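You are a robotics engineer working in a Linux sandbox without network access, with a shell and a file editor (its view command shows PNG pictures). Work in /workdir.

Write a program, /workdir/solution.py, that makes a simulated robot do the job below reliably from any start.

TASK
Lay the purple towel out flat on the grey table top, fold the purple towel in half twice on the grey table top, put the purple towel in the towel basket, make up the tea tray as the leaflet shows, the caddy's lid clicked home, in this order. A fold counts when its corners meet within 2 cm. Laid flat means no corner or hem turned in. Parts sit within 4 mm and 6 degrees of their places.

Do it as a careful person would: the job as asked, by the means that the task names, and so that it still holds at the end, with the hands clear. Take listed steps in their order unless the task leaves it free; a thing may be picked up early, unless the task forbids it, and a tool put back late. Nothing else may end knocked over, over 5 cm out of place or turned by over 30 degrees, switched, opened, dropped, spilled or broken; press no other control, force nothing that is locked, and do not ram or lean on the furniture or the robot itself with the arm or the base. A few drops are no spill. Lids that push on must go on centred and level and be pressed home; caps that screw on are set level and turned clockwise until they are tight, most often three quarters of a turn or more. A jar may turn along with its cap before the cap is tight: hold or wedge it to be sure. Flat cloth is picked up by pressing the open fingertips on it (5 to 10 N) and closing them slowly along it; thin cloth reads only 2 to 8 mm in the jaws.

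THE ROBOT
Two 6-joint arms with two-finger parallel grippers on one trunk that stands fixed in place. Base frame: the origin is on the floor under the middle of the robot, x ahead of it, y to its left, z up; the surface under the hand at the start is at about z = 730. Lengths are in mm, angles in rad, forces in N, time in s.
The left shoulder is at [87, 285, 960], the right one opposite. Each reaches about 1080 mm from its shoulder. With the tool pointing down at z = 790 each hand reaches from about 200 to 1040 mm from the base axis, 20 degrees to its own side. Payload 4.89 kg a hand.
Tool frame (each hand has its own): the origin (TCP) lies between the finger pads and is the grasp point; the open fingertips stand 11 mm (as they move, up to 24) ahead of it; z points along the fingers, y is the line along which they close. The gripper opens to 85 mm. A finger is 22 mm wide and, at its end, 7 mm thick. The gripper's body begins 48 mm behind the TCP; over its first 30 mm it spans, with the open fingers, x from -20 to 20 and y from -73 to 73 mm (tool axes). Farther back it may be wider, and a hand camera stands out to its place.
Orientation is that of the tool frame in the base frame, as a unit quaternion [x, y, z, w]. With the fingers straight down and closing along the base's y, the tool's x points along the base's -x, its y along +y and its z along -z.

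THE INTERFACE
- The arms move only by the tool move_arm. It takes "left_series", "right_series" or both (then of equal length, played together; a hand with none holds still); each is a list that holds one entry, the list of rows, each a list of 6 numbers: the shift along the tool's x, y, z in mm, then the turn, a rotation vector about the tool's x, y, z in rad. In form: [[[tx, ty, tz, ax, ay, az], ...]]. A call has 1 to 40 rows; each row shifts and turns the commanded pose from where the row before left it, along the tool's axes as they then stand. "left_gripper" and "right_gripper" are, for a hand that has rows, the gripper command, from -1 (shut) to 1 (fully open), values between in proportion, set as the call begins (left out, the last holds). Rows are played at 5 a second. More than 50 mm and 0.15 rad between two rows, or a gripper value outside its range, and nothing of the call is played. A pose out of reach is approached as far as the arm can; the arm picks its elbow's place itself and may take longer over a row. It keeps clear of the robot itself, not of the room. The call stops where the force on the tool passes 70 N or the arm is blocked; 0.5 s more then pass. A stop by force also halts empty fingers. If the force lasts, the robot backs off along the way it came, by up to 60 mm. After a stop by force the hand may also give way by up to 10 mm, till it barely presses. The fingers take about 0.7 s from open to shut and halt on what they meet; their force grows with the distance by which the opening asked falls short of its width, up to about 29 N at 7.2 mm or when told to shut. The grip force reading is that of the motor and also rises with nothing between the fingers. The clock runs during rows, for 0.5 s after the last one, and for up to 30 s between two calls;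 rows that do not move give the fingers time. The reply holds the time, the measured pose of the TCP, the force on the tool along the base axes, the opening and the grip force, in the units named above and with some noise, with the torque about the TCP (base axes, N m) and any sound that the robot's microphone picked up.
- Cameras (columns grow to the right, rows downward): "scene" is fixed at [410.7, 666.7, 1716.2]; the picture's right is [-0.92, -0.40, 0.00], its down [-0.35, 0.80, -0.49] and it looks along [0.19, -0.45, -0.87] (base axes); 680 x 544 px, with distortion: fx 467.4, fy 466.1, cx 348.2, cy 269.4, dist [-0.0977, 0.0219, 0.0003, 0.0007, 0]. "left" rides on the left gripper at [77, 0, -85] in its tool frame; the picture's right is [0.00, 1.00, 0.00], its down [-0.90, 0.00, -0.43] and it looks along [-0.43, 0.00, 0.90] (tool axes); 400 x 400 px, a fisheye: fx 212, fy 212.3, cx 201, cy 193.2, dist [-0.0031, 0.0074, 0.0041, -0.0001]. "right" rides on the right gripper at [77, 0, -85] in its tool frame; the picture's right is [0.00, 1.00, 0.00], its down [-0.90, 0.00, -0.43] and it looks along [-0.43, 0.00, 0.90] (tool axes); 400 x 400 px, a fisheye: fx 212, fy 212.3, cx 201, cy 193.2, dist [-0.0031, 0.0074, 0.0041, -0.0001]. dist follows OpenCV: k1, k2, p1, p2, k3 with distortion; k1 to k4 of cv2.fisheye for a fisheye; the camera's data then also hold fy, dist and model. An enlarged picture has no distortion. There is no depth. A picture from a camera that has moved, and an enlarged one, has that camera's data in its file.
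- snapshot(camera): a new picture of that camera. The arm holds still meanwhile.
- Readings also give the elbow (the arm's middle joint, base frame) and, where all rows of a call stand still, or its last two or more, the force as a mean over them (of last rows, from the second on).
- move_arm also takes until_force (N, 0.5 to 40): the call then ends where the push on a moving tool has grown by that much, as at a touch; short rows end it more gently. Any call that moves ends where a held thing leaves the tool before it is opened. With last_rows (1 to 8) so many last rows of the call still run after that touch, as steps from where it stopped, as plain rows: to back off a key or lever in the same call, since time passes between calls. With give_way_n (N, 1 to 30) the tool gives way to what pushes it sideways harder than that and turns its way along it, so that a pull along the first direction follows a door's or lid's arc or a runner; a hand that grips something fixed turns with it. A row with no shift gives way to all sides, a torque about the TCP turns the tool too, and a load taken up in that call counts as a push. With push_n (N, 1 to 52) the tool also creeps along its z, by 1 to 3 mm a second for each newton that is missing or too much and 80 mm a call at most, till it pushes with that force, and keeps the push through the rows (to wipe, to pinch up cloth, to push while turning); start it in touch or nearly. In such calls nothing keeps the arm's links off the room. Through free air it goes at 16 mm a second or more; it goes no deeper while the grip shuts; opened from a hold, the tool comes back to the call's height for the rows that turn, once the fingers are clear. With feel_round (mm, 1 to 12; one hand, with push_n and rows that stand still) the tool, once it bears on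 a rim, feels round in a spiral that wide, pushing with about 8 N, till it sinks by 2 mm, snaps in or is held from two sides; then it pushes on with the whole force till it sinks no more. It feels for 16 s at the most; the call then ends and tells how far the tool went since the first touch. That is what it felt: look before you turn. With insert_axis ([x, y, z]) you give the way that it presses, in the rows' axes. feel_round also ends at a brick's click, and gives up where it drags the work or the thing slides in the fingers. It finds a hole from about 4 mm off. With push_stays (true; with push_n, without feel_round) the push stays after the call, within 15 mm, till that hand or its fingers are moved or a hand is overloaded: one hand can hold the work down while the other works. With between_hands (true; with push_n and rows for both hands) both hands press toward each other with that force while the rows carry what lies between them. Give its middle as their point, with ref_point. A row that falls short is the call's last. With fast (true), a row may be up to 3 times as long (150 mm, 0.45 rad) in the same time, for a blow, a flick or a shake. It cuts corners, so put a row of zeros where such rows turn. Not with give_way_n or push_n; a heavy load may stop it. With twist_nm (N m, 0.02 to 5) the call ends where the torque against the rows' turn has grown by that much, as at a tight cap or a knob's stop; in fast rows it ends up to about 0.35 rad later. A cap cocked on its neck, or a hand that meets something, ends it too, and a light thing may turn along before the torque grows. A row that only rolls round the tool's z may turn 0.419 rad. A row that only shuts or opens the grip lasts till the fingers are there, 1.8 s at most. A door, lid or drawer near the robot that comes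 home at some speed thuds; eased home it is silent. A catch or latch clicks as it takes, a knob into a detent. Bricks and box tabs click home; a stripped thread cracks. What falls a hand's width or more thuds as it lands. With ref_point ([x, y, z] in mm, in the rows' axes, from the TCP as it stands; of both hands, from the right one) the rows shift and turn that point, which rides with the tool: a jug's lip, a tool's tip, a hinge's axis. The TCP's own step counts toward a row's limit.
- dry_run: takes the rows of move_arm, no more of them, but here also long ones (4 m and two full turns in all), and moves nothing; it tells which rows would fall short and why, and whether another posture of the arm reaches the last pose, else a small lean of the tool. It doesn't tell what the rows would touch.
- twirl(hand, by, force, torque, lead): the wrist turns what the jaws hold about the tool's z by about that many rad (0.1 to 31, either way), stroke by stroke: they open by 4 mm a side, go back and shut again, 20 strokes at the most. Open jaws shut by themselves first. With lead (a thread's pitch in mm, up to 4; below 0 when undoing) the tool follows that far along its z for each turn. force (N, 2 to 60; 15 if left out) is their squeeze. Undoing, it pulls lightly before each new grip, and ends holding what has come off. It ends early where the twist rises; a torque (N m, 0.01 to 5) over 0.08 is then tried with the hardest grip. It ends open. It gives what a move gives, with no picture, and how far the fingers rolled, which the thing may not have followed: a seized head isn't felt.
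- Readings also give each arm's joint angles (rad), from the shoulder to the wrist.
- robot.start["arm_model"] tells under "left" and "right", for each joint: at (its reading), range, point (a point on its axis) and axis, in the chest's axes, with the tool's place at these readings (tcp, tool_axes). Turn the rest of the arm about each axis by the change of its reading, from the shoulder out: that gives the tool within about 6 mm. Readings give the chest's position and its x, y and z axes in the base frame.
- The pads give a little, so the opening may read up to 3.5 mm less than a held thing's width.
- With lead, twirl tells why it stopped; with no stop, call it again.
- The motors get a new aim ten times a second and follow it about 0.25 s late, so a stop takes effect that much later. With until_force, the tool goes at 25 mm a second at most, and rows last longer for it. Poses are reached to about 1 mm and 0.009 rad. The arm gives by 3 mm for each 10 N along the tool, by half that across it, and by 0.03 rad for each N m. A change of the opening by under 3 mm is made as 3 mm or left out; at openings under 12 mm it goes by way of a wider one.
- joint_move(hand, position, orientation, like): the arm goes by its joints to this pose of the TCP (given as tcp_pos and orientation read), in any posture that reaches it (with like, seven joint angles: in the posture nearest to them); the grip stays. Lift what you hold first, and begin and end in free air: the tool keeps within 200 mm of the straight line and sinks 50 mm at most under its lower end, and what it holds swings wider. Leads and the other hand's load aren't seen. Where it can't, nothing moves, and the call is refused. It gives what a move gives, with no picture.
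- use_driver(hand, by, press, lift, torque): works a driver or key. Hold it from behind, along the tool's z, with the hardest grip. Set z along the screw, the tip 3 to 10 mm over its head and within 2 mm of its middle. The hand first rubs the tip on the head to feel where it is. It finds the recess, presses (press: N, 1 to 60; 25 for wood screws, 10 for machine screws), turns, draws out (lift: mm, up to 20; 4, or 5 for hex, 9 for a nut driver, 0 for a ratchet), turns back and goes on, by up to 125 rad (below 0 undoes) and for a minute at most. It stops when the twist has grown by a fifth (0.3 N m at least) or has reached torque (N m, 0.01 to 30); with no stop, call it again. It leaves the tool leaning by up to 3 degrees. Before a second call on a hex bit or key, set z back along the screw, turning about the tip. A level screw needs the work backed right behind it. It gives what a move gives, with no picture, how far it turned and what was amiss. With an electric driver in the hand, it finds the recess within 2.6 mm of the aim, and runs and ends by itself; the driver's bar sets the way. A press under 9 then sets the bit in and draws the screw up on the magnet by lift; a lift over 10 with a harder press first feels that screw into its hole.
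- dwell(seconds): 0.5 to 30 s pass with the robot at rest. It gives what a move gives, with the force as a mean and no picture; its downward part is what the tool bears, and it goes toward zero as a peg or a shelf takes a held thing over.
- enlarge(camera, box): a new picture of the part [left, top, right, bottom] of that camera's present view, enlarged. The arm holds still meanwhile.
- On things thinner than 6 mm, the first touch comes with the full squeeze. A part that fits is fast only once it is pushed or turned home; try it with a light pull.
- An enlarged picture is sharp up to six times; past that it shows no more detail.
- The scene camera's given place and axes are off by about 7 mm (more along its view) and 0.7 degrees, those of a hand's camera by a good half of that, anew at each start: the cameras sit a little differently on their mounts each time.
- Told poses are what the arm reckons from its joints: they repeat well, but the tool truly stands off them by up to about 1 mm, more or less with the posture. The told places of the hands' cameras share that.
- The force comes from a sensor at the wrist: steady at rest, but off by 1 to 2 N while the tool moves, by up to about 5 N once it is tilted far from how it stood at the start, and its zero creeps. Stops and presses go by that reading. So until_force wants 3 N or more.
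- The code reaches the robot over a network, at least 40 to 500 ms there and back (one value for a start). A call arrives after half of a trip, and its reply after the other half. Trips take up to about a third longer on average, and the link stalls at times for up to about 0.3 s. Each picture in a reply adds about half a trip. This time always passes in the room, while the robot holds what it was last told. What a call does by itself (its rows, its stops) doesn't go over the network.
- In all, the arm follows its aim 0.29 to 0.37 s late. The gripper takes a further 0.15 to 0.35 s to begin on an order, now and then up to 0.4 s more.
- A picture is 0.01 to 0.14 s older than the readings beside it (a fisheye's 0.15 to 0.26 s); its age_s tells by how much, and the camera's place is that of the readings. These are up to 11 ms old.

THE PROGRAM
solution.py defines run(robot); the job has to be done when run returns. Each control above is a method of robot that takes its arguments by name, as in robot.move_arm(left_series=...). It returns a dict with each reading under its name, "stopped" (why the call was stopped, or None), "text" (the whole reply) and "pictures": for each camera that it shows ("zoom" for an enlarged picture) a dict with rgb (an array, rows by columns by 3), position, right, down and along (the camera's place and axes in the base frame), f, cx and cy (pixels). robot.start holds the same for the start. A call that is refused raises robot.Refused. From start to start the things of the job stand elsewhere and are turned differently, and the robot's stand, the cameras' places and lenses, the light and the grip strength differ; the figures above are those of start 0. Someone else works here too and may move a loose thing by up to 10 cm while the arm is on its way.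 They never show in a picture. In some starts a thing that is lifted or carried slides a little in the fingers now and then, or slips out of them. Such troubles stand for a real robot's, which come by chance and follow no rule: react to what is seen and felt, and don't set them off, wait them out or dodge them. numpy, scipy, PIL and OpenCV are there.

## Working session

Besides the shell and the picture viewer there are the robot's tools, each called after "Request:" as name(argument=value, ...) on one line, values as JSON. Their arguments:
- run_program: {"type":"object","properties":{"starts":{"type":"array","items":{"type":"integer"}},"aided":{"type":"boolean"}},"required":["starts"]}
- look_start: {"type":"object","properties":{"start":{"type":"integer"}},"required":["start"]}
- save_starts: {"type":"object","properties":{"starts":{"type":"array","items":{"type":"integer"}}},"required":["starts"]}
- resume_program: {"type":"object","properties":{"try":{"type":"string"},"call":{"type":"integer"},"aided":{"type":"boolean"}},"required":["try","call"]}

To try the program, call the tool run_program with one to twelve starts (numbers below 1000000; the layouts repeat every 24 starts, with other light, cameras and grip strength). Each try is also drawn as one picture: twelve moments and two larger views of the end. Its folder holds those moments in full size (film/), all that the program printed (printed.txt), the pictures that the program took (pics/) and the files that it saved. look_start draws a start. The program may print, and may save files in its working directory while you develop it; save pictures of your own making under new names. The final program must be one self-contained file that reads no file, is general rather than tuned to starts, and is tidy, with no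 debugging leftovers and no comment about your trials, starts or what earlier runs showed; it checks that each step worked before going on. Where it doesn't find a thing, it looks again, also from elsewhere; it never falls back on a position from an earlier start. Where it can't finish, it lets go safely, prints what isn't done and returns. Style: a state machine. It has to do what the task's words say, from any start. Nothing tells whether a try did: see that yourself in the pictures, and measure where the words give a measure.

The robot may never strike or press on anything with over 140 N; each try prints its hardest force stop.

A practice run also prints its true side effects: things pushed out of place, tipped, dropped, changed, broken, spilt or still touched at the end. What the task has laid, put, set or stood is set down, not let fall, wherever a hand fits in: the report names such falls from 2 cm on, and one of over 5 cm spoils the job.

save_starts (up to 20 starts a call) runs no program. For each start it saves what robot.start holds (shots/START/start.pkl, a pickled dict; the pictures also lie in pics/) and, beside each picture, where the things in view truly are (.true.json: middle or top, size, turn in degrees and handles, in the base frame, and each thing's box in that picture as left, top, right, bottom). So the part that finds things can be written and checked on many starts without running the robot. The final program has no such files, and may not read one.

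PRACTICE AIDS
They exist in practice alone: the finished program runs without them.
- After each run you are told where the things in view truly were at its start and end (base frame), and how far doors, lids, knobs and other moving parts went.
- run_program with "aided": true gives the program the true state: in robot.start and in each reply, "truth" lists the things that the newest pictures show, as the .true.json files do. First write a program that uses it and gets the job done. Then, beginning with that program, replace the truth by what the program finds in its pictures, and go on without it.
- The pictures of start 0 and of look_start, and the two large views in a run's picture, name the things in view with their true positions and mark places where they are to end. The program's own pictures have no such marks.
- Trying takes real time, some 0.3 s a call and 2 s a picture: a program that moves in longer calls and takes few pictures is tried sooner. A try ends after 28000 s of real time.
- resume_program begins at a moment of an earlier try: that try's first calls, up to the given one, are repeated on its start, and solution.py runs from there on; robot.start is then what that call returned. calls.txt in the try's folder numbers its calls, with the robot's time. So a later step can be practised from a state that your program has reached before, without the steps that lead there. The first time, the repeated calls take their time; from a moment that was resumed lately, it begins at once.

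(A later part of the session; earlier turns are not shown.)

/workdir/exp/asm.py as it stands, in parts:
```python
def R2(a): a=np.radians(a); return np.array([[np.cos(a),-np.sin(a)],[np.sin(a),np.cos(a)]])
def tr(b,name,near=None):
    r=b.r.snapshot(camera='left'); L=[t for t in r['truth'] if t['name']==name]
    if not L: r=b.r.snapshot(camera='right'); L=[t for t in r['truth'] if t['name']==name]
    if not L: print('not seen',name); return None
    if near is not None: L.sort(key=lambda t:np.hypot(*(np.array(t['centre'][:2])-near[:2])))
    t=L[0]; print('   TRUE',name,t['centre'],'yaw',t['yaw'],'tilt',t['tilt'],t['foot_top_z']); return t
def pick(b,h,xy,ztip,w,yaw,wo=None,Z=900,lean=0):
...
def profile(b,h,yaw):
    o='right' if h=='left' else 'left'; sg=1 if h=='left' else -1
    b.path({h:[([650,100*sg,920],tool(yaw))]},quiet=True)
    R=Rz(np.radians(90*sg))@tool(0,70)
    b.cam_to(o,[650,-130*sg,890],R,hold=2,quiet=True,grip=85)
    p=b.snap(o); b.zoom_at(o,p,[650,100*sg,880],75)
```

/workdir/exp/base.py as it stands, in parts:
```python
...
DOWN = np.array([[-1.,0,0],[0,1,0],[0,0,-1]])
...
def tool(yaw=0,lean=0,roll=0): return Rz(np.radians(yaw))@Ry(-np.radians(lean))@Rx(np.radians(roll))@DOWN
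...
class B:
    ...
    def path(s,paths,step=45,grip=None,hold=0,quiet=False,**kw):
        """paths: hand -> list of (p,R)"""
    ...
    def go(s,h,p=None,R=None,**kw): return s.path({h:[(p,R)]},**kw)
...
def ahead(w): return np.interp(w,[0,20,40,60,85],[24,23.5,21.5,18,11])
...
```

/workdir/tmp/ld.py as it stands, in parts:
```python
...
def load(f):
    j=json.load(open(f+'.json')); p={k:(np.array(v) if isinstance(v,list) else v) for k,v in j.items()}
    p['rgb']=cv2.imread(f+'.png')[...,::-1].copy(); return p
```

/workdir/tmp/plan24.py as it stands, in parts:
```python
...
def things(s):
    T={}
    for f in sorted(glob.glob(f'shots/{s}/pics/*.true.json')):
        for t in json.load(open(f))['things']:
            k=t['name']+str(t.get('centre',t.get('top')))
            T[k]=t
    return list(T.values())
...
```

```bash
cd /workdir; head -12 runs/019_start0/printed.txt | cut -c1-200; cat > exp/e13.py <<'E'
def run(robot):
    b=B(robot); h='left'
    def axis():
        t=tr(b,'clay teapot'); return np.array(t['centre'][:2])+R2(t['yaw'])@[10,21.5],t['yaw']
    ax=np.array([832.9,525.3]); yaw=-153
    def test(P):
        b.go(h,P+[0,0,50],hold=3); tr(b,'clay teapot')
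        b.path({h:[(P+[-150,0,90],None),(P+[0,0,50],None)]},hold=2); tr(b,'clay teapot')
        b.go(h,P+[0,0,10],quiet=True); b.go(h,P-[0,0,2],step=3,until_force=4,quiet=True)
    R=tool(-18)
    # inside grip
    P=np.array([*ax,778+ahead(30)])
    b.go(h,P+[0,0,70],R,grip=10,quiet=True); b.go(h,P,step=15,hold=1)
    for g in (34,38,42,46,50):
        r=b.go(h,grip=g,hold=3)
        if r[h+'_grip_force']>15: break
    tr(b,'clay teapot'); test(P)
    b.go(h,grip=10,hold=2,quiet=True); b.go(h,P+[0,0,70],quiet=True); ax,yaw=axis()
    # wall pinch on the robot's side
    for tilt in (0,25):
        R=tool(90,0,0); out=np.array([-1.,0,0])
        R=Rot.from_rotvec(np.cross([0,0,1],out)*-np.radians(tilt)).as_matrix()@R
        tip=np.array([*ax,774.])+out*(34+tilt*.15); P=tip-R[:,2]*ahead(5)
        print(R[:,2])
        b.go(h,P-R[:,2]*40+[0,0,40],R,grip=28,quiet=True);b.go(h,P-R[:,2]*30,quiet=True); b.go(h,P,step=8,hold=1)
        b.go(h,grip=0,hold=4); tr(b,'clay teapot'); test(P)
        b.go(h,grip=28,hold=2,quiet=True); b.go(h,P-R[:,2]*60,quiet=True); ax,yaw=axis()
E
cat exp/base.py exp/asm.py exp/e13.py > solution.py
```

```text
[5.2 0.9s] left aim [832.9 525.3 801.4] at [832.6, 525.7, 801.2] F [0.0, 0.3, -0.1] w 78.3 gf 0.1 stop None []
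[7.3 4.7s] left aim [832.9 525.3 801.4] at [832.4, 525.3, 801.9] F [-0.5, 0.5, -0.3] w 62.7 gf 28.7 stop None []
   TRUE clay teapot [832.0, 550.0, 762.0] yaw -153.0 tilt 0 [730.0, 795.0]
[8.7 1.5s] left aim [832.9 525.3 851.4] at [832.9, 525.3, 850.9] F [0.1, 0.2, -0.3] w 33.3 gf 2.3 stop stopped in row 3 (left hand): the held thing left the tool; the commanded pose is now the measure
   TRUE clay teapot [833.0, 549.0, 762.0] yaw -153.0 tilt 0 [730.0, 795.0]
[11.8 2.3s] left aim [832.9 525.3 851.4] at [832.7, 525.3, 851.7] F [0.1, 0.4, 0.0] w 0.0 gf 22.2 stop None []
   TRUE clay teapot [833.0, 549.0, 762.0] yaw -153.0 tilt 0 [730.0, 795.0]
   TRUE clay teapot [832.0, 546.0, 762.0] yaw -153.0 tilt 0 [730.0, 795.0]
[21.9 0.9s] left aim [832.9 522.3 803.4] at [832.0, 522.2, 803.9] F [0.0, -0.1, 0.3] w 78.0 gf 0.1 stop None []
[24.1 2.9s] left aim [832.9 522.3 803.4] at [832.6, 522.0, 804.3] F [-0.7, -0.1, 2.7] w 60.9 gf 28.6 stop None []
   TRUE clay teapot [832.0, 547.0, 762.0] yaw -153.0 tilt 0 [730.0, 795.0]
[25.5 1.5s] left aim [832.9 522.3 853.4] at [832.8, 522.2, 852.9] F [-0.1, -0.2, -0.1] w 25.2 gf 1.9 stop stopped in row 3 (left hand): the held thing left the tool; the commanded pose is now the meas
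```

Request:
run_program(starts=[0], aided=true)

```text
start 0: the program ran to its end; ended at 64 s after 45 calls; force stops 0; side effects: none; picture: runs/020_start0/film.png
truly, at the start (base frame, mm): purple towel middle [640.0, 118.0, 750.0], its own corners [[547.0, 155.0, 733.0], [594.0, 54.0, 733.0], [617.0, -7.0, 737.0], [751.0, 234.0, 737.0]], 33% lying open; grey table top top [808.0, 120.0, 730.0], turned -90.0 degrees; chaki basket top [744.0, -138.0, 734.0], turned -80.0 degrees; lacquer tea tray middle [549.0, 460.0, 740.0], turned -88.0 degrees; clay teapot middle [832.0, 549.0, 762.0], turned -153.0 degrees; tea strainer middle [750.0, 355.0, 749.0], turned 81.0 degrees; clay teapot lid middle [857.0, 325.0, 744.0], turned 142.0 degrees; copper caddy middle [562.0, -104.0, 762.0], turned 134.0 degrees; inner caddy lid middle [529.0, -214.0, 739.0], turned -130.0 degrees; celadon cup middle [875.0, 202.0, 758.0], turned 117.0 degrees; celadon cup middle [608.0, 270.0, 758.0], turned -65.0 degrees; wrapped sweet middle [497.0, 12.0, 738.0], turned -25.0 degrees; outer caddy lid middle [499.0, -420.0, 745.0], turned -76.0 degrees; towel basket middle [744.0, -138.0, 744.0], turned -80.0 degrees
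truly, at the end (base frame, mm): purple towel middle [640.0, 118.0, 750.0], its own corners [[547.0, 155.0, 733.0], [594.0, 54.0, 733.0], [617.0, -7.0, 737.0], [751.0, 234.0, 737.0]], 33% lying open; grey table top top [808.0, 120.0, 730.0], turned -90.0 degrees; chaki basket top [744.0, -138.0, 734.0], turned -80.0 degrees; lacquer tea tray middle [549.0, 460.0, 740.0], turned -88.0 degrees; clay teapot middle [944.0, 561.0, 762.0], turned -180.0 degrees; tea strainer middle [750.0, 355.0, 749.0], turned 81.0 degrees; clay teapot lid middle [857.0, 325.0, 744.0], turned 142.0 degrees; copper caddy middle [562.0, -104.0, 762.0], turned 134.0 degrees; inner caddy lid middle [529.0, -214.0, 739.0], turned -130.0 degrees; celadon cup middle [875.0, 202.0, 758.0], turned 117.0 degrees; celadon cup middle [608.0, 270.0, 758.0], turned -65.0 degrees; wrapped sweet middle [497.0, 12.0, 738.0], turned -25.0 degrees; outer caddy lid middle [499.0, -420.0, 745.0], turned -76.0 degrees; towel basket middle [744.0, -138.0, 744.0], turned -80.0 degrees; leaflet middle [1037.0, 217.0, 863.0], turned -90.0 degrees
3.1, 526.0, 800.3] F [0.1, 0.3, -0.1] w 38.1 gf 0.0 stop None []
[9.8 1.2s] left aim [832.9 525.3 800.5] at [833.1, 526.0, 800.3] F [0.0, 0.1, -0.1] w 42.0 gf 0.0 stop None []
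[11.3 1.5s] left aim [832.9 525.3 800.5] at [833.1, 525.9, 800.3] F [0.0, 0.1, -0.3] w 45.9 gf 0.1 stop None []
[12.9 1.6s] left aim [832.9 525.3 800.5] at [833.1, 526.0, 800.3] F [0.1, 0.0, 0.1] w 50.1 gf 0.0 stop None []
   TRUE clay teapot [927.0, 568.0, 762.0] yaw -161.0 tilt 0 [730.0, 795.0]
[14.9 1.9s] left aim [832.9 525.3 850.5] at [832.2, 525.4, 850.6] F [0.1, 0.2, 0.0] w 50.1 gf 0.1 stop None []
   TRUE clay teapot [927.0, 568.0, 762.0] yaw -161.0 tilt 0 [730.0, 795.0]
[17.9 3.1s] left aim [832.9 525.3 850.5] at [832.4, 525.5, 850.5] F [-0.2, 0.1, -0.2] w 50.1 gf 0.1 stop None []
   TRUE clay teapot [927.0, 568.0, 762.0] yaw -161.0 tilt 0 [730.0, 795.0]
   TRUE clay teapot [927.0, 568.0, 762.0] yaw -161.0 tilt 0 [730.0, 795.0]
[ 0.  0. -1.]
[30.9 2.2s] left aim [890.5 544.4 797.9] at [890.2, 544.4, 798.0] F [0.0, 0.1, -0.2] w 27.9 gf 0.1 stop None []
[33.3 3.3s] left aim [890.5 544.4 797.9] at [890.2, 544.3, 797.5] F [0.2, 0.3, -0.2] w 5.1 gf 27.8 stop None []
   TRUE clay teapot [929.0, 569.0, 777.0] yaw -156.0 tilt 28 [712.0, 841.0]
[35.3 2.7s] left aim [890.5 544.4 847.9] at [890.1, 544.2, 847.6] F [0.4, 0.3, -2.2] w 5.1 gf 27.0 stop None []
   TRUE clay teapot [929.0, 569.0, 827.0] yaw -156.0 tilt 28 [762.0, 891.0]
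[38.3 4.0s] left aim [890.5 544.4 847.9] at [889.9, 544.4, 847.5] F [0.2, 0.2, -2.1] w 5.1 gf 27.4 stop None []
   TRUE clay teapot [929.0, 569.0, 827.0] yaw -156.0 tilt 28 [762.0, 892.0]
   TRUE clay teapot [934.0, 563.0, 762.0] yaw -174.0 tilt 0 [730.0, 795.0]
[-0.42261826  0.         -0.90630779]
SHORT left
[49.0 3.2s] left aim [898.6 540.6 795.6] at [898.3, 540.7, 796.4] F [0.1, 0.5, 0.5] w 27.9 gf 0.0 stop None []
[52.3 5.1s] left aim [898.6 540.6 795.6] at [898.5, 541.0, 796.5] F [0.1, 0.3, -0.4] w 5.1 gf 27.4 stop None []
   TRUE clay teapot [938.0, 563.0, 771.0] yaw -173.0 tilt 14 [725.0, 818.0]
[54.3 3.9s] left aim [898.6 540.6 845.6] at [898.4, 540.4, 847.2] F [0.2, -0.2, -2.3] w 5.1 gf 26.9 stop None []
   TRUE clay teapot [938.0, 563.0, 822.0] yaw -173.0 tilt 14 [776.0, 869.0]
[58.2 7.9s] left aim [898.6 540.6 845.6] at [898.3, 540.5, 846.3] F [-0.4, 0.3, -2.2] w 5.1 gf 27.5 stop None []
   TRUE clay teapot [937.0, 563.0, 822.0] yaw -173.0 tilt 14 [775.0, 868.0]
SHORT left
   TRUE clay teapot [944.0, 561.0, 762.0] yaw -180.0 tilt 0 [730.0, 795.0]
```

```bash
cd /workdir; cat runs/020_start0/printed.txt | cut -c1-170
```

```text
[4.5 2.5s] left aim [832.9 525.3 800.5] at [833.1, 525.9, 800.3] F [0.0, 0.5, -0.1] w 9.9 gf 0.0 stop None []
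[6.6 1.5s] left aim [832.9 525.3 800.5] at [833.1, 526.0, 800.3] F [0.1, 0.3, 0.1] w 33.9 gf 0.0 stop None []
[8.2 1.6s] left aim [832.9 525.3 800.5] at [833.1, 526.0, 800.3] F [0.1, 0.3, -0.1] w 38.1 gf 0.0 stop None []
[9.8 1.2s] left aim [832.9 525.3 800.5] at [833.1, 526.0, 800.3] F [0.0, 0.1, -0.1] w 42.0 gf 0.0 stop None []
[11.3 1.5s] left aim [832.9 525.3 800.5] at [833.1, 525.9, 800.3] F [0.0, 0.1, -0.3] w 45.9 gf 0.1 stop None []
[12.9 1.6s] left aim [832.9 525.3 800.5] at [833.1, 526.0, 800.3] F [0.1, 0.0, 0.1] w 50.1 gf 0.0 stop None []
   TRUE clay teapot [927.0, 568.0, 762.0] yaw -161.0 tilt 0 [730.0, 795.0]
[14.9 1.9s] left aim [832.9 525.3 850.5] at [832.2, 525.4, 850.6] F [0.1, 0.2, 0.0] w 50.1 gf 0.1 stop None []
   TRUE clay teapot [927.0, 568.0, 762.0] yaw -161.0 tilt 0 [730.0, 795.0]
[17.9 3.1s] left aim [832.9 525.3 850.5] at [832.4, 525.5, 850.5] F [-0.2, 0.1, -0.2] w 50.1 gf 0.1 stop None []
   TRUE clay teapot [927.0, 568.0, 762.0] yaw -161.0 tilt 0 [730.0, 795.0]
   TRUE clay teapot [927.0, 568.0, 762.0] yaw -161.0 tilt 0 [730.0, 795.0]
[ 0.  0. -1.]
[30.9 2.2s] left aim [890.5 544.4 797.9] at [890.2, 544.4, 798.0] F [0.0, 0.1, -0.2] w 27.9 gf 0.1 stop None []
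[33.3 3.3s] left aim [890.5 544.4 797.9] at [890.2, 544.3, 797.5] F [0.2, 0.3, -0.2] w 5.1 gf 27.8 stop None []
   TRUE clay teapot [929.0, 569.0, 777.0] yaw -156.0 tilt 28 [712.0, 841.0]
[35.3 2.7s] left aim [890.5 544.4 847.9] at [890.1, 544.2, 847.6] F [0.4, 0.3, -2.2] w 5.1 gf 27.0 stop None []
   TRUE clay teapot [929.0, 569.0, 827.0] yaw -156.0 tilt 28 [762.0, 891.0]
[38.3 4.0s] left aim [890.5 544.4 847.9] at [889.9, 544.4, 847.5] F [0.2, 0.2, -2.1] w 5.1 gf 27.4 stop None []
   TRUE clay teapot [929.0, 569.0, 827.0] yaw -156.0 tilt 28 [762.0, 892.0]
   TRUE clay teapot [934.0, 563.0, 762.0] yaw -174.0 tilt 0 [730.0, 795.0]
[-0.42261826  0.         -0.90630779]
SHORT left
[49.0 3.2s] left aim [898.6 540.6 795.6] at [898.3, 540.7, 796.4] F [0.1, 0.5, 0.5] w 27.9 gf 0.0 stop None []
[52.3 5.1s] left aim [898.6 540.6 795.6] at [898.5, 541.0, 796.5] F [0.1, 0.3, -0.4] w 5.1 gf 27.4 stop None []
   TRUE clay teapot [938.0, 563.0, 771.0] yaw -173.0 tilt 14 [725.0, 818.0]
[54.3 3.9s] left aim [898.6 540.6 845.6] at [898.4, 540.4, 847.2] F [0.2, -0.2, -2.3] w 5.1 gf 26.9 stop None []
   TRUE clay teapot [938.0, 563.0, 822.0] yaw -173.0 tilt 14 [776.0, 869.0]
[58.2 7.9s] left aim [898.6 540.6 845.6] at [898.3, 540.5, 846.3] F [-0.4, 0.3, -2.2] w 5.1 gf 27.5 stop None []
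   TRUE clay teapot [937.0, 563.0, 822.0] yaw -173.0 tilt 14 [775.0, 868.0]
SHORT left
   TRUE clay teapot [944.0, 561.0, 762.0] yaw -180.0 tilt 0 [730.0, 795.0]
```

```bash
cd /workdir; sed -i 's/stop {r\[.stopped.\]}",\[l for l.*$/stop {(r["stopped"] or "-")[:70]}",[l[:160] for l in r["text"].split("\\n") if not l.startswith(("left","right","chest","clock","stopped"))] or "")/' exp/base.py; sed -i "s/stop {(r\[\"stopped\"\] or \"-\")/stop {(r['stopped'] or '-')/" exp/base.py; grep -n "stop {" exp/base.py; cat > exp/e13.py <<'E'
def run(robot):
    b=B(robot); h='left'
    def axis():
        t=tr(b,'clay teapot'); return np.array(t['centre'][:2])+R2(t['yaw'])@[10,21.5],t['yaw']
    ax=np.array([832.9,525.3]); yaw=-153
    def test(P):
        b.go(h,P+[0,0,50],hold=3); tr(b,'clay teapot')
        b.path({h:[(P+[-150,0,90],tool(50)),(P+[0,0,50],R)]},hold=2); tr(b,'clay teapot')
        b.go(h,P+[0,0,10],quiet=True); b.go(h,P-[0,0,2],step=3,until_force=4,quiet=True)
    R=tool(-18)
    for zt,G in ((783,(38,42,46,50,54)),(775,(38,42,46,50,54)),(783,(60,))):
        b.go(h,[*ax,870],R,grip=10,quiet=True,hold=2); ax,yaw=axis()
        P=np.array([*ax,zt+ahead(40)])
        b.go(h,P+[0,0,40],R,quiet=True); b.go(h,P,step=15,hold=1,quiet=True)
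        for g in G:
            r=b.go(h,grip=g,hold=3)
            if r[h+'_grip_force']>15: break
        tr(b,'clay teapot'); test(P)
        b.go(h,grip=10,hold=2,quiet=True); b.go(h,P+[0,0,70],quiet=True); ax,yaw=axis()
E
cat exp/base.py exp/asm.py exp/e13.py > solution.py; python3 -c "import solution"
```

```text
63:                print(f"[{r['clock']} {time.time()-t:.1f}s] {h} aim {np.round(s.pose[h][0],1)} at {r[h+'_tcp_pos']} F {r[h+'_contact_force']} w {r[h+'_grip_width']} gf {r[h+'_grip_force']} stop {(r['stopped'] or '-')[:70]}",[l[:160] for l in r["text"].split("\n") if not l.startswith(("left","right","chest","clock","stopped"))] or "")
```

Request:
run_program(starts=[0], aided=true)

```text
start 0: the program ran to its end; ended at 80 s after 53 calls; force stops 0; side effects: none; picture: runs/021_start0/film.png
truly, at the start (base frame, mm): purple towel middle [640.0, 118.0, 750.0], its own corners [[547.0, 155.0, 733.0], [594.0, 54.0, 733.0], [617.0, -7.0, 737.0], [751.0, 234.0, 737.0]], 33% lying open; grey table top top [808.0, 120.0, 730.0], turned -90.0 degrees; chaki basket top [744.0, -138.0, 734.0], turned -80.0 degrees; lacquer tea tray middle [549.0, 460.0, 740.0], turned -88.0 degrees; clay teapot middle [832.0, 549.0, 762.0], turned -153.0 degrees; tea strainer middle [750.0, 355.0, 749.0], turned 81.0 degrees; clay teapot lid middle [857.0, 325.0, 744.0], turned 142.0 degrees; copper caddy middle [562.0, -104.0, 762.0], turned 134.0 degrees; inner caddy lid middle [529.0, -214.0, 739.0], turned -130.0 degrees; celadon cup middle [875.0, 202.0, 758.0], turned 117.0 degrees; celadon cup middle [608.0, 270.0, 758.0], turned -65.0 degrees; wrapped sweet middle [497.0, 12.0, 738.0], turned -25.0 degrees; outer caddy lid middle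 [499.0, -420.0, 745.0], turned -76.0 degrees; towel basket middle [744.0, -138.0, 744.0], turned -80.0 degrees
truly, at the end (base frame, mm): purple towel middle [640.0, 118.0, 750.0], its own corners [[547.0, 155.0, 733.0], [594.0, 54.0, 733.0], [617.0, -7.0, 737.0], [751.0, 234.0, 737.0]], 33% lying open; grey table top top [808.0, 120.0, 730.0], turned -90.0 degrees; chaki basket top [744.0, -138.0, 734.0], turned -80.0 degrees; lacquer tea tray middle [549.0, 460.0, 740.0], turned -88.0 degrees; clay teapot middle [888.0, 534.0, 762.0], turned -161.0 degrees; tea strainer middle [750.0, 355.0, 749.0], turned 81.0 degrees; clay teapot lid middle [857.0, 325.0, 744.0], turned 142.0 degrees; copper caddy middle [562.0, -104.0, 762.0], turned 134.0 degrees; inner caddy lid middle [529.0, -214.0, 739.0], turned -130.0 degrees; celadon cup middle [875.0, 202.0, 758.0], turned 117.0 degrees; celadon cup middle [608.0, 270.0, 758.0], turned -65.0 degrees; wrapped sweet middle [497.0, 12.0, 738.0], turned -25.0 degrees; outer caddy lid middle [499.0, -420.0, 745.0], turned -76.0 degrees; towel basket middle [744.0, -138.0, 744.0], turned -80.0 degrees; leaflet middle [1037.0, 217.0, 863.0], turned -90.0 degrees
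[832.5, 525.1, 805.6] F [0.2, -0.3, 0.3] w 44.7 gf 0.0 stop - 
[15.9 4.5s] left aim [832.9 525.3 804.5] at [832.8, 525.4, 804.7] F [0.6, 0.0, 0.4] w 54.0 gf 0.1 stop - 
   TRUE clay teapot [830.0, 541.0, 762.0] yaw -152.0 tilt 0 [730.0, 795.0]
[17.9 2.9s] left aim [832.9 525.3 854.5] at [832.8, 525.4, 854.9] F [0.0, 0.2, -0.6] w 54.0 gf 0.0 stop - 
   TRUE clay teapot [830.0, 541.0, 762.0] yaw -152.0 tilt 0 [730.0, 795.0]
[23.0 4.2s] left aim [832.9 525.3 854.5] at [832.8, 525.5, 854.8] F [0.0, -0.1, 0.4] w 54.0 gf 0.0 stop - 
   TRUE clay teapot [830.0, 541.0, 762.0] yaw -152.0 tilt 0 [730.0, 795.0]
   TRUE clay teapot [824.0, 523.0, 762.0] yaw -153.0 tilt 0 [730.0, 795.0]
   TRUE clay teapot [824.0, 523.0, 762.0] yaw -153.0 tilt 0 [730.0, 795.0]
[35.6 2.1s] left aim [824.9 499.3 796.5] at [824.3, 499.9, 796.5] F [0.1, 0.2, -1.3] w 38.7 gf 0.0 stop - 
[37.2 2.4s] left aim [824.9 499.3 796.5] at [824.4, 499.7, 795.9] F [0.0, 0.3, -1.5] w 43.2 gf 0.0 stop - 
[39.7 2.8s] left aim [824.9 499.3 796.5] at [824.8, 499.9, 797.8] F [0.0, 0.2, 2.7] w 42.9 gf 0.1 stop - 
[41.9 3.0s] left aim [824.9 499.3 796.5] at [824.9, 500.0, 797.5] F [0.0, 0.6, 1.8] w 47.1 gf 0.0 stop - 
[45.0 4.0s] left aim [824.9 499.3 796.5] at [825.1, 499.9, 798.3] F [0.7, 0.5, 3.6] w 53.7 gf 0.0 stop - 
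   TRUE clay teapot [822.0, 517.0, 762.0] yaw -154.0 tilt 0 [730.0, 795.0]
[47.6 2.3s] left aim [824.9 499.3 846.5] at [824.7, 499.4, 846.4] F [0.4, 0.4, 0.0] w 54.9 gf 0.2 stop - 
   TRUE clay teapot [822.0, 516.0, 762.0] yaw -154.0 tilt 0 [730.0, 795.0]
[52.6 4.4s] left aim [824.9 499.3 846.5] at [824.6, 499.2, 846.9] F [0.0, 0.2, 0.1] w 54.9 gf 0.2 stop - 
   TRUE clay teapot [890.0, 539.0, 762.0] yaw -161.0 tilt 0 [730.0, 795.0]
   TRUE clay teapot [890.0, 539.0, 762.0] yaw -161.0 tilt 0 [730.0, 795.0]
   TRUE clay teapot [890.0, 539.0, 762.0] yaw -161.0 tilt 0 [730.0, 795.0]
[66.7 4.0s] left aim [887.5 515.4 804.5] at [887.4, 515.2, 806.9] F [0.0, -0.6, 3.1] w 60.3 gf 1.4 stop - 
   TRUE clay teapot [889.0, 537.0, 762.0] yaw -162.0 tilt 0 [730.0, 795.0]
[68.7 2.1s] left aim [887.5 515.4 854.5] at [887.3, 515.8, 854.8] F [-0.2, 0.1, -0.7] w 60.0 gf 0.1 stop - 
   TRUE clay teapot [889.0, 537.0, 762.0] yaw -162.0 tilt 0 [730.0, 795.0]
[73.8 5.6s] left aim [887.5 515.4 854.5] at [887.2, 515.4, 854.3] F [-0.1, 0.3, -0.1] w 60.0 gf 0.0 stop - 
   TRUE clay teapot [889.0, 537.0, 762.0] yaw -162.0 tilt 0 [730.0, 795.0]
   TRUE clay teapot [888.0, 534.0, 762.0] yaw -161.0 tilt 0 [730.0, 795.0]
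```

```bash
cd /workdir; head -n 22 runs/021_start0/printed.txt | cut -c1-170
```

```text
   TRUE clay teapot [832.0, 549.0, 762.0] yaw -153.0 tilt 0 [730.0, 795.0]
[7.8 3.0s] left aim [832.9 525.3 804.5] at [832.3, 525.2, 805.3] F [0.4, -1.1, 1.7] w 38.1 gf 0.0 stop - 
[9.5 2.6s] left aim [832.9 525.3 804.5] at [832.2, 525.2, 804.9] F [-0.4, 0.4, -0.8] w 41.7 gf 0.0 stop - 
[11.3 2.3s] left aim [832.9 525.3 804.5] at [832.3, 525.4, 804.3] F [-0.1, 0.1, -1.8] w 47.1 gf 0.0 stop - 
[13.7 5.0s] left aim [832.9 525.3 804.5] at [832.5, 525.1, 805.6] F [0.2, -0.3, 0.3] w 44.7 gf 0.0 stop - 
[15.9 4.5s] left aim [832.9 525.3 804.5] at [832.8, 525.4, 804.7] F [0.6, 0.0, 0.4] w 54.0 gf 0.1 stop - 
   TRUE clay teapot [830.0, 541.0, 762.0] yaw -152.0 tilt 0 [730.0, 795.0]
[17.9 2.9s] left aim [832.9 525.3 854.5] at [832.8, 525.4, 854.9] F [0.0, 0.2, -0.6] w 54.0 gf 0.0 stop - 
   TRUE clay teapot [830.0, 541.0, 762.0] yaw -152.0 tilt 0 [730.0, 795.0]
[23.0 4.2s] left aim [832.9 525.3 854.5] at [832.8, 525.5, 854.8] F [0.0, -0.1, 0.4] w 54.0 gf 0.0 stop - 
   TRUE clay teapot [830.0, 541.0, 762.0] yaw -152.0 tilt 0 [730.0, 795.0]
   TRUE clay teapot [824.0, 523.0, 762.0] yaw -153.0 tilt 0 [730.0, 795.0]
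   TRUE clay teapot [824.0, 523.0, 762.0] yaw -153.0 tilt 0 [730.0, 795.0]
[35.6 2.1s] left aim [824.9 499.3 796.5] at [824.3, 499.9, 796.5] F [0.1, 0.2, -1.3] w 38.7 gf 0.0 stop - 
[37.2 2.4s] left aim [824.9 499.3 796.5] at [824.4, 499.7, 795.9] F [0.0, 0.3, -1.5] w 43.2 gf 0.0 stop - 
[39.7 2.8s] left aim [824.9 499.3 796.5] at [824.8, 499.9, 797.8] F [0.0, 0.2, 2.7] w 42.9 gf 0.1 stop - 
[41.9 3.0s] left aim [824.9 499.3 796.5] at [824.9, 500.0, 797.5] F [0.0, 0.6, 1.8] w 47.1 gf 0.0 stop - 
[45.0 4.0s] left aim [824.9 499.3 796.5] at [825.1, 499.9, 798.3] F [0.7, 0.5, 3.6] w 53.7 gf 0.0 stop - 
   TRUE clay teapot [822.0, 517.0, 762.0] yaw -154.0 tilt 0 [730.0, 795.0]
[47.6 2.3s] left aim [824.9 499.3 846.5] at [824.7, 499.4, 846.4] F [0.4, 0.4, 0.0] w 54.9 gf 0.2 stop - 
   TRUE clay teapot [822.0, 516.0, 762.0] yaw -154.0 tilt 0 [730.0, 795.0]
[52.6 4.4s] left aim [824.9 499.3 846.5] at [824.6, 499.2, 846.9] F [0.0, 0.2, 0.1] w 54.9 gf 0.2 stop - 
```

```bash
cd /workdir; cat > exp/e13.py <<'E'
def run(robot):
    b=B(robot); h='left'
    def axis():
        t=tr(b,'clay teapot'); return np.array(t['centre'][:2])+R2(t['yaw'])@[10,21.5],t['yaw']
    ax=np.array([832.9,525.3]); yaw=-153
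    b.go(h,[*ax,900],tool(-63),grip=45,quiet=True,hold=2)
    for r,dz,lean in ((60,19,0),(60,23,0),(60,29,0),(68,19,0),(62,19,25),(62,19,45),(62,19,-25)):
        ax,yaw=axis(); hd=R2(yaw)@[0,-1]
        R=tool(yaw+90,lean)
        C=np.array([*(ax+hd*r),775+(r-60)*.42]); P=C+R[:,2]*(dz-ahead(20))
        print('=====',r,dz,lean)
        b.go(h,P+[0,0,70],R,quiet=True,grip=45); b.go(h,P,step=20,hold=1,quiet=True)
        b.go(h,grip=0,hold=4,quiet=True)
        b.path({h:[(P+[0,0,50],None),(P+[0,-40,50],None),(P+[0,0,50],None)]},hold=2); tr(b,'clay teapot')
        b.go(h,P+[0,0,0],step=12,quiet=True)
        b.go(h,grip=45,hold=2,quiet=True); b.go(h,P+[0,0,70],quiet=True)
    axis()
E
cat exp/base.py exp/asm.py exp/e13.py > solution.py; python3 -c "import solution"
```

```text
(no output)
```

Request:
run_program(starts=[0], aided=true)

```text
start 0: the program ran to its end; ended at 94 s after 65 calls; force stops 0; side effects: none; picture: runs/022_start0/film.png
truly, at the start (base frame, mm): purple towel middle [640.0, 118.0, 750.0], its own corners [[547.0, 155.0, 733.0], [594.0, 54.0, 733.0], [617.0, -7.0, 737.0], [751.0, 234.0, 737.0]], 33% lying open; grey table top top [808.0, 120.0, 730.0], turned -90.0 degrees; chaki basket top [744.0, -138.0, 734.0], turned -80.0 degrees; lacquer tea tray middle [549.0, 460.0, 740.0], turned -88.0 degrees; clay teapot middle [832.0, 549.0, 762.0], turned -153.0 degrees; tea strainer middle [750.0, 355.0, 749.0], turned 81.0 degrees; clay teapot lid middle [857.0, 325.0, 744.0], turned 142.0 degrees; copper caddy middle [562.0, -104.0, 762.0], turned 134.0 degrees; inner caddy lid middle [529.0, -214.0, 739.0], turned -130.0 degrees; celadon cup middle [875.0, 202.0, 758.0], turned 117.0 degrees; celadon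 cup middle [608.0, 270.0, 758.0], turned -65.0 degrees; wrapped sweet middle [497.0, 12.0, 738.0], turned -25.0 degrees; outer caddy lid middle [499.0, -420.0, 745.0], turned -76.0 degrees; towel basket middle [744.0, -138.0, 744.0], turned -80.0 degrees
truly, at the end (base frame, mm): purple towel middle [640.0, 118.0, 750.0], its own corners [[547.0, 155.0, 733.0], [594.0, 54.0, 733.0], [617.0, -7.0, 737.0], [751.0, 234.0, 737.0]], 33% lying open; grey table top top [808.0, 120.0, 730.0], turned -90.0 degrees; chaki basket top [744.0, -138.0, 734.0], turned -80.0 degrees; lacquer tea tray middle [549.0, 460.0, 740.0], turned -88.0 degrees; clay teapot middle [831.0, 555.0, 762.0], turned -154.0 degrees; tea strainer middle [750.0, 355.0, 749.0], turned 81.0 degrees; clay teapot lid middle [857.0, 325.0, 744.0], turned 142.0 degrees; copper caddy middle [562.0, -104.0, 762.0], turned 134.0 degrees; inner caddy lid middle [529.0, -214.0, 739.0], turned -130.0 degrees; celadon cup middle [875.0, 202.0, 758.0], turned 117.0 degrees; celadon cup middle [608.0, 270.0, 758.0], turned -65.0 degrees; wrapped sweet middle [497.0, 12.0, 738.0], turned -25.0 degrees; outer caddy lid middle [499.0, -420.0, 745.0], turned -76.0 degrees; towel basket middle [744.0, -138.0, 744.0], turned -80.0 degrees; leaflet middle [1037.0, 217.0, 863.0], turned -90.0 degrees
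   TRUE clay teapot [832.0, 549.0, 762.0] yaw -153.0 tilt 0 [730.0, 795.0]
===== 60 19 0
[10.6 2.8s] left aim [805.6 578.8 829.5] at [805.7, 579.2, 829.5] F [0.1, 0.2, -2.0] w 21.3 gf 29.2 stop - 
   TRUE clay teapot [828.0, 558.0, 795.0] yaw -153.0 tilt 21 [742.0, 849.0]
   TRUE clay teapot [832.0, 550.0, 762.0] yaw -153.0 tilt 0 [730.0, 795.0]
===== 60 23 0
[22.9 2.7s] left aim [805.6 579.8 825.5] at [805.6, 580.2, 826.0] F [0.1, -0.1, -1.5] w 21.3 gf 28.7 stop - 
   TRUE clay teapot [828.0, 559.0, 795.0] yaw -153.0 tilt 21 [741.0, 849.0]
   TRUE clay teapot [832.0, 551.0, 762.0] yaw -153.0 tilt 0 [730.0, 795.0]
===== 60 29 0
[35.2 4.4s] left aim [805.6 580.8 819.5] at [805.4, 581.0, 819.5] F [0.3, 0.2, -2.1] w 21.3 gf 28.9 stop - 
   TRUE clay teapot [828.0, 560.0, 795.0] yaw -153.0 tilt 21 [741.0, 849.0]
   TRUE clay teapot [832.0, 552.0, 762.0] yaw -153.0 tilt 0 [730.0, 795.0]
===== 68 19 0
[47.6 3.1s] left aim [802.  588.9 832.9] at [801.7, 589.4, 833.3] F [0.3, 0.0, -0.9] w 22.8 gf 28.9 stop - 
   TRUE clay teapot [822.0, 571.0, 784.0] yaw -153.0 tilt 33 [721.0, 847.0]
   TRUE clay teapot [832.0, 553.0, 762.0] yaw -154.0 tilt 0 [730.0, 795.0]
===== 62 19 25
[60.5 2.5s] left aim [804.4 586.7 829.9] at [804.2, 587.5, 830.1] F [0.0, 0.4, -1.8] w 21.6 gf 28.7 stop - 
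   TRUE clay teapot [829.0, 560.0, 798.0] yaw -154.0 tilt 15 [750.0, 847.0]
   TRUE clay teapot [832.0, 554.0, 762.0] yaw -154.0 tilt 0 [730.0, 795.0]
===== 62 19 45
[73.8 3.3s] left aim [803.9 588.9 829. ] at [803.3, 588.7, 828.9] F [-0.3, 1.1, -1.2] w 23.7 gf 26.5 stop - 
   TRUE clay teapot [832.0, 554.0, 812.0] yaw -154.0 tilt 0 [780.0, 845.0]
   TRUE clay teapot [832.0, 554.0, 762.0] yaw -154.0 tilt 0 [730.0, 795.0]
===== 62 19 -25
[88.1 3.4s] left aim [806.1 584.3 829.9] at [805.9, 584.7, 829.7] F [0.5, -0.5, -1.4] w 21.6 gf 29.5 stop - 
   TRUE clay teapot [823.0, 572.0, 786.0] yaw -154.0 tilt 35 [722.0, 851.0]
   TRUE clay teapot [831.0, 555.0, 762.0] yaw -154.0 tilt 0 [730.0, 795.0]
```

```bash
cd /workdir; python3 - <<'E'
import pickle,json,sys
sys.path.insert(0,'tmp')
s=pickle.load(open('shots/0/start.pkl','rb'))
print(s.keys()); print(json.dumps(s['arm_model']['left'])); print(json.dumps(s['arm_model']['right'])); print([k for k in s['arm_model']])
from plan24 import things
for i in range(24):
    T={t['name']:t for t in things(i)}
    s=pickle.load(open(f'shots/{i}/start.pkl','rb'))
    p=T['clay teapot']; t=T['lacquer tea tray']
    print(i,'pot',p['centre'][:2],'handle dir',(p['yaw']-90+180)%360-180,'tray',t['centre'][:2],t['yaw'],s['chest position'],s['left_tcp_pos'],s['right_tcp_pos'], s['arm_model']['left']['joints'][0]['point'] if 'joints' in s['arm_model']['left'] else '')
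E
```

```text
dict_keys(['stopped', 'text', 'clock', 'left_tcp_pos', 'left_orientation', 'left_contact_force', 'left_moment', 'left_grip_width', 'left_grip_force', 'left_joint angles', 'left_elbow', 'right_tcp_pos', 'right_orientation', 'right_contact_force', 'right_moment', 'right_grip_width', 'right_grip_force', 'right_joint angles', 'right_elbow', 'chest position', 'chest axes', 'pictures', 'arm_model'])
{"at": [-0.19844, -0.08587, 0.0, 2.06909, 1.98165, 1.57097, -0.19932], "range": [[-2.96706, 2.96706], [-1.65806, 1.95477], [0.0, 0.0], [0.03491, 2.86234], [-1.15192, 4.76475], [-2.96706, 2.96706], [-3.05433, 3.05433]], "point": [[60.0, 420.0, 0.0], [87.2, 284.7, 0.0], [87.2, 284.7, 0.0], [25.6, 406.0, 423.4], [377.7, 476.7, 266.3], [402.8, 352.2, 266.3], [500.7, 371.9, 166.2]], "axis": [[0.0, 0.0, -1.0], [-0.1971, 0.9804, 0.0], [0.0, 0.0, 0.0], [-0.1971, 0.9804, 0.0], [0.1971, -0.9804, 0.0], [0.9804, 0.1971, -0.0016], [0.0016, 0.0002, 1.0]], "slides": [false, false, false, false, false, false, false], "tcp": [500.4, 371.9, 24.1], "tool_axes": [[-1.0, 0.0009, 0.0016], [0.0009, 1.0, -0.0002], [-0.0016, -0.0002, -1.0]]}
{"at": [0.35273, 0.27, 0.0, 1.70414, 1.97397, 1.5708, 0.35343], "range": [[-2.96706, 2.96706], [-1.65806, 1.95477], [0.0, 0.0], [0.03491, 2.86234], [-1.15192, 4.76475], [-2.96706, 2.96706], [-3.05433, 3.05433]], "point": [[60.0, -420.0, 0.0], [12.3, -290.5, 0.0], [12.3, -290.5, 0.0], [164.0, -374.3, 409.6], [502.3, -249.7, 255.8], [458.4, -130.5, 255.8], [552.3, -96.0, 155.7]], "axis": [[0.0, 0.0, 1.0], [-0.3455, 0.9384, 0.0], [0.0, 0.0, 0.0], [-0.3455, 0.9384, 0.0], [0.3455, -0.9384, 0.0], [-0.9384, -0.3455, 0.0002], [-0.0002, 0.0, -1.0]], "slides": [false, false, false, false, false, false, false], "tcp": [552.2, -96.0, 13.7], "tool_axes": [[-1.0, 0.0006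, 0.0002], [0.0006, 1.0, 0.0], [-0.0002, 0.0, -1.0]]}
['left', 'right']
0 pot [832.0, 549.0] handle dir 117.0 tray [549.0, 460.0] -88.0 [0.0, 0.2, 960.1] [500.6, 371.9, 984.0] [552.2, -96.1, 973.9] 
1 pot [926.0, 285.0] handle dir 40.0 tray [635.0, 355.0] -172.0 [-0.1, 0.2, 960.0] [709.7, 252.6, 1000.7] [543.0, -240.7, 1050.2] 
2 pot [835.0, 325.0] handle dir -52.0 tray [568.0, 216.0] -77.0 [-0.0, 0.2, 960.1] [640.3, 167.1, 1039.4] [594.4, -364.5, 1025.6] 
3 pot [867.0, 432.0] handle dir -10.0 tray [662.0, 348.0] -86.0 [-0.0, -0.1, 960.0] [566.8, 380.1, 1013.9] [536.4, -162.0, 1067.4] 
4 pot [925.0, 502.0] handle dir 39.0 tray [665.0, 364.0] -99.0 [-0.1, 0.0, 960.0] [612.1, 365.0, 1047.8] [542.2, -141.1, 1071.1] 
5 pot [859.0, 638.0] handle dir -26.0 tray [612.0, 374.0] -92.0 [0.0, 0.0, 960.2] [559.6, 447.9, 1044.2] [553.6, -87.4, 969.4] 
6 pot [942.0, 362.0] handle dir -138.0 tray [594.0, 337.0] -87.0 [0.1, -0.0, 960.0] [539.7, 151.5, 1057.9] [655.0, -331.4, 1026.4] 
7 pot [991.0, 361.0] handle dir 126.0 tray [657.0, 296.0] -93.0 [-0.0, -0.0, 960.0] [536.8, 159.2, 1025.8] [650.9, -413.6, 978.2] 
8 pot [914.0, 480.0] handle dir -26.0 tray [712.0, 387.0] -96.0 [0.2, -0.2, 960.1] [714.4, 262.3, 999.2] [637.8, -279.7, 1040.0] 
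9 pot [970.0, 496.0] handle dir -168.0 tray [625.0, 459.0] -83.0 [-0.1, -0.0, 959.9] [538.8, 389.7, 1032.5] [554.0, -85.1, 994.9] 
10 pot [860.0, 522.0] handle dir 102.0 tray [652.0, 333.0] -91.0 [0.1, -0.1, 960.1] [674.0, 422.9, 1004.2] [578.7, -195.0, 966.2] 
11 pot [872.0, 538.0] handle dir -147.0 tray [592.0, 385.0] -86.0 [0.0, -0.0, 960.0] [615.9, 286.7, 1009.7] [537.9, -158.2, 1002.9] 
12 pot [902.0, 382.0] handle dir 100.0 tray [600.0, 270.0] -94.0 [0.1, 0.1, 960.1] [515.4, 220.6, 1062.4] [528.8, -185.3, 1009.5] 
13 pot [928.0, 424.0] handle dir 93.0 tray [610.0, 300.0] -100.0 [0.1, 0.0, 960.0] [520.1, 208.6, 985.8] [515.2, -222.0, 1043.5] 
14 pot [944.0, 431.0] handle dir 176.0 tray [647.0, 299.0] -86.0 [0.1, 0.1, 959.8] [648.6, 324.6, 1036.3] [589.2, -180.9, 980.7] 
15 pot [817.0, 458.0] handle dir 91.0 tray [559.0, 310.0] -99.0 [-0.0, -0.0, 959.9] [507.8, 237.7, 1071.4] [569.2, -302.0, 989.7] 
16 pot [991.0, 541.0] handle dir 88.0 tray [694.0, 457.0] -103.0 [-0.1, -0.1, 960.1] [550.4, 357.0, 973.1] [544.9, -131.9, 986.2] 
17 pot [924.0, 448.0] handle dir 96.0 tray [611.0, 453.0] 100.0 [0.1, -0.1, 960.0] [602.7, 446.4, 1013.0] [526.8, -192.1, 1033.1] 
18 pot [841.0, 436.0] handle dir 152.0 tray [561.0, 337.0] -92.0 [0.1, -0.1, 959.9] [665.3, 278.8, 1067.8] [699.4, -261.0, 1015.3] 
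19 pot [968.0, 476.0] handle dir 156.0 tray [684.0, 488.0] 86.0 [0.1, -0.0, 960.0] [665.7, 400.6, 1013.9] [573.1, -208.0, 975.7] 
20 pot [865.0, 537.0] handle dir -36.0 tray [599.0, 419.0] -97.0 [0.1, 0.0, 960.2] [505.9, 328.3, 980.8] [546.7, -122.7, 1044.8] 
21 pot [873.0, 443.0] handle dir -76.0 tray [683.0, 387.0] 84.0 [0.1, -0.1, 960.1] [521.2, 297.9, 1024.3] [661.9, -204.6, 1009.0] 
22 pot [936.0, 499.0] handle dir 20.0 tray [645.0, 475.0] 104.0 [0.1, -0.0, 960.1] [549.9, 307.7, 988.0] [552.0, -96.0, 1027.6] 
23 pot [936.0, 548.0] handle dir -58.0 tray [663.0, 445.0] -90.0 [0.0, 0.1, 960.1] [532.7, 328.2, 1065.2] [545.9, -129.3, 1028.2] 
```

```bash
cd /workdir; tail -3 runs/018_start0/calls.txt | cut -c1-200; cat > exp/e14.py <<'E'
def run(robot):
    b=B(robot); h='left'
    T=[t for t in json.load(open('/workdir/shots/0/pics/000_scene.true.json'))['things']]
    P={t['name']:np.array(t.get('centre',t.get('top'))) for t in T}
    tray=lambda u,v:np.array([549,460])+R2(-87.6)@[u,v]
    def get(h,name,ztip,w,yaw=0,near=None,wo=None):
        c=P[name] if near is None else near
        b.go(h,[c[0],c[1],880],tool(yaw),quiet=True,hold=1); r=b.r.snapshot(camera=h)
        L=sorted([t for t in r['truth'] if t['name']==name],key=lambda t:np.hypot(*(np.array(t['centre'][:2])-c[:2])))
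        print('=====',name,L[0]['centre'])
        return pick(b,h,L[0]['centre'][:2],ztip,w,yaw,wo=wo)
    def put(name,xy,ztcp,yaw,w,prof=True,**kw):
        if prof:
            profile(b,h,0); b.go('right',[600,-330,1000],DOWN,quiet=True)
        R=tool(yaw)
        b.go(h,[*xy,910],R,quiet=True); b.go(h,[*xy,ztcp+10],R,hold=1,step=20); tr(b,name,xy)
        b.go(h,[*xy,ztcp-8],R,step=3,until_force=4); tr(b,name,xy)
        if kw: b.go(h,hold=5,**kw); tr(b,name,xy)
        b.go(h,grip=w,hold=3,quiet=True); b.go(h,[*xy,900],R,quiet=True); tr(b,name,xy); print('want',xy)
    t=tr(b,'clay teapot'); pot=np.array(t['centre'][:2])+R2(t['yaw'])@[10,21.5]
    p=get(h,'tea strainer',764,63); put('tea strainer',pot,p[2]+31,45,75)
    p=get(h,'clay teapot lid',749,15,wo=35); put('clay teapot lid',pot,p[2]+62,0,30)
    p=get(h,'copper caddy',760,58,yaw=-20); put('copper caddy',tray(66,42),p[2]+8,70,72)
    p=get(h,'inner caddy lid',737,10,wo=30); put('inner caddy lid',tray(66,42),p[2]+62,70,16)
    b.go(h,[550,300,950],DOWN,quiet=True)
    p=get('right','outer caddy lid',745,58)
    b.go('right',[540,-130,880],quiet=True); b.go('right',[540,-130,p[2]+5],quiet=True); b.go('right',[540,-130,p[2]-3],step=3,until_force=4); b.go('right',grip=80,hold=2,quiet=True); b.path({'right':[([540,-130,880],None),([600,-400,1000],None)]},quiet=True)
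    p=get(h,'outer caddy lid',745,58,near=np.array([540,-130])); put('outer caddy lid',tray(66,42),p[2]+70,70,72,push_n=25)
    p=get(h,'celadon cup',766,54,near=np.array([608,270]),yaw=90); put('celadon cup',tray(15,-50),p[2]+8,75,66)
    p=get(h,'celadon cup',766,54,near=np.array([875,202]),yaw=0); put('celadon cup',tray(80,-35),p[2]+8,-35,66,prof=False)
E
cat exp/base.py exp/asm.py exp/e14.py > solution.py; python3 -c "import solution"
```

```text
28 44.2 s move_arm
29 44.3 s snapshot
30 45.8 s move_arm
```

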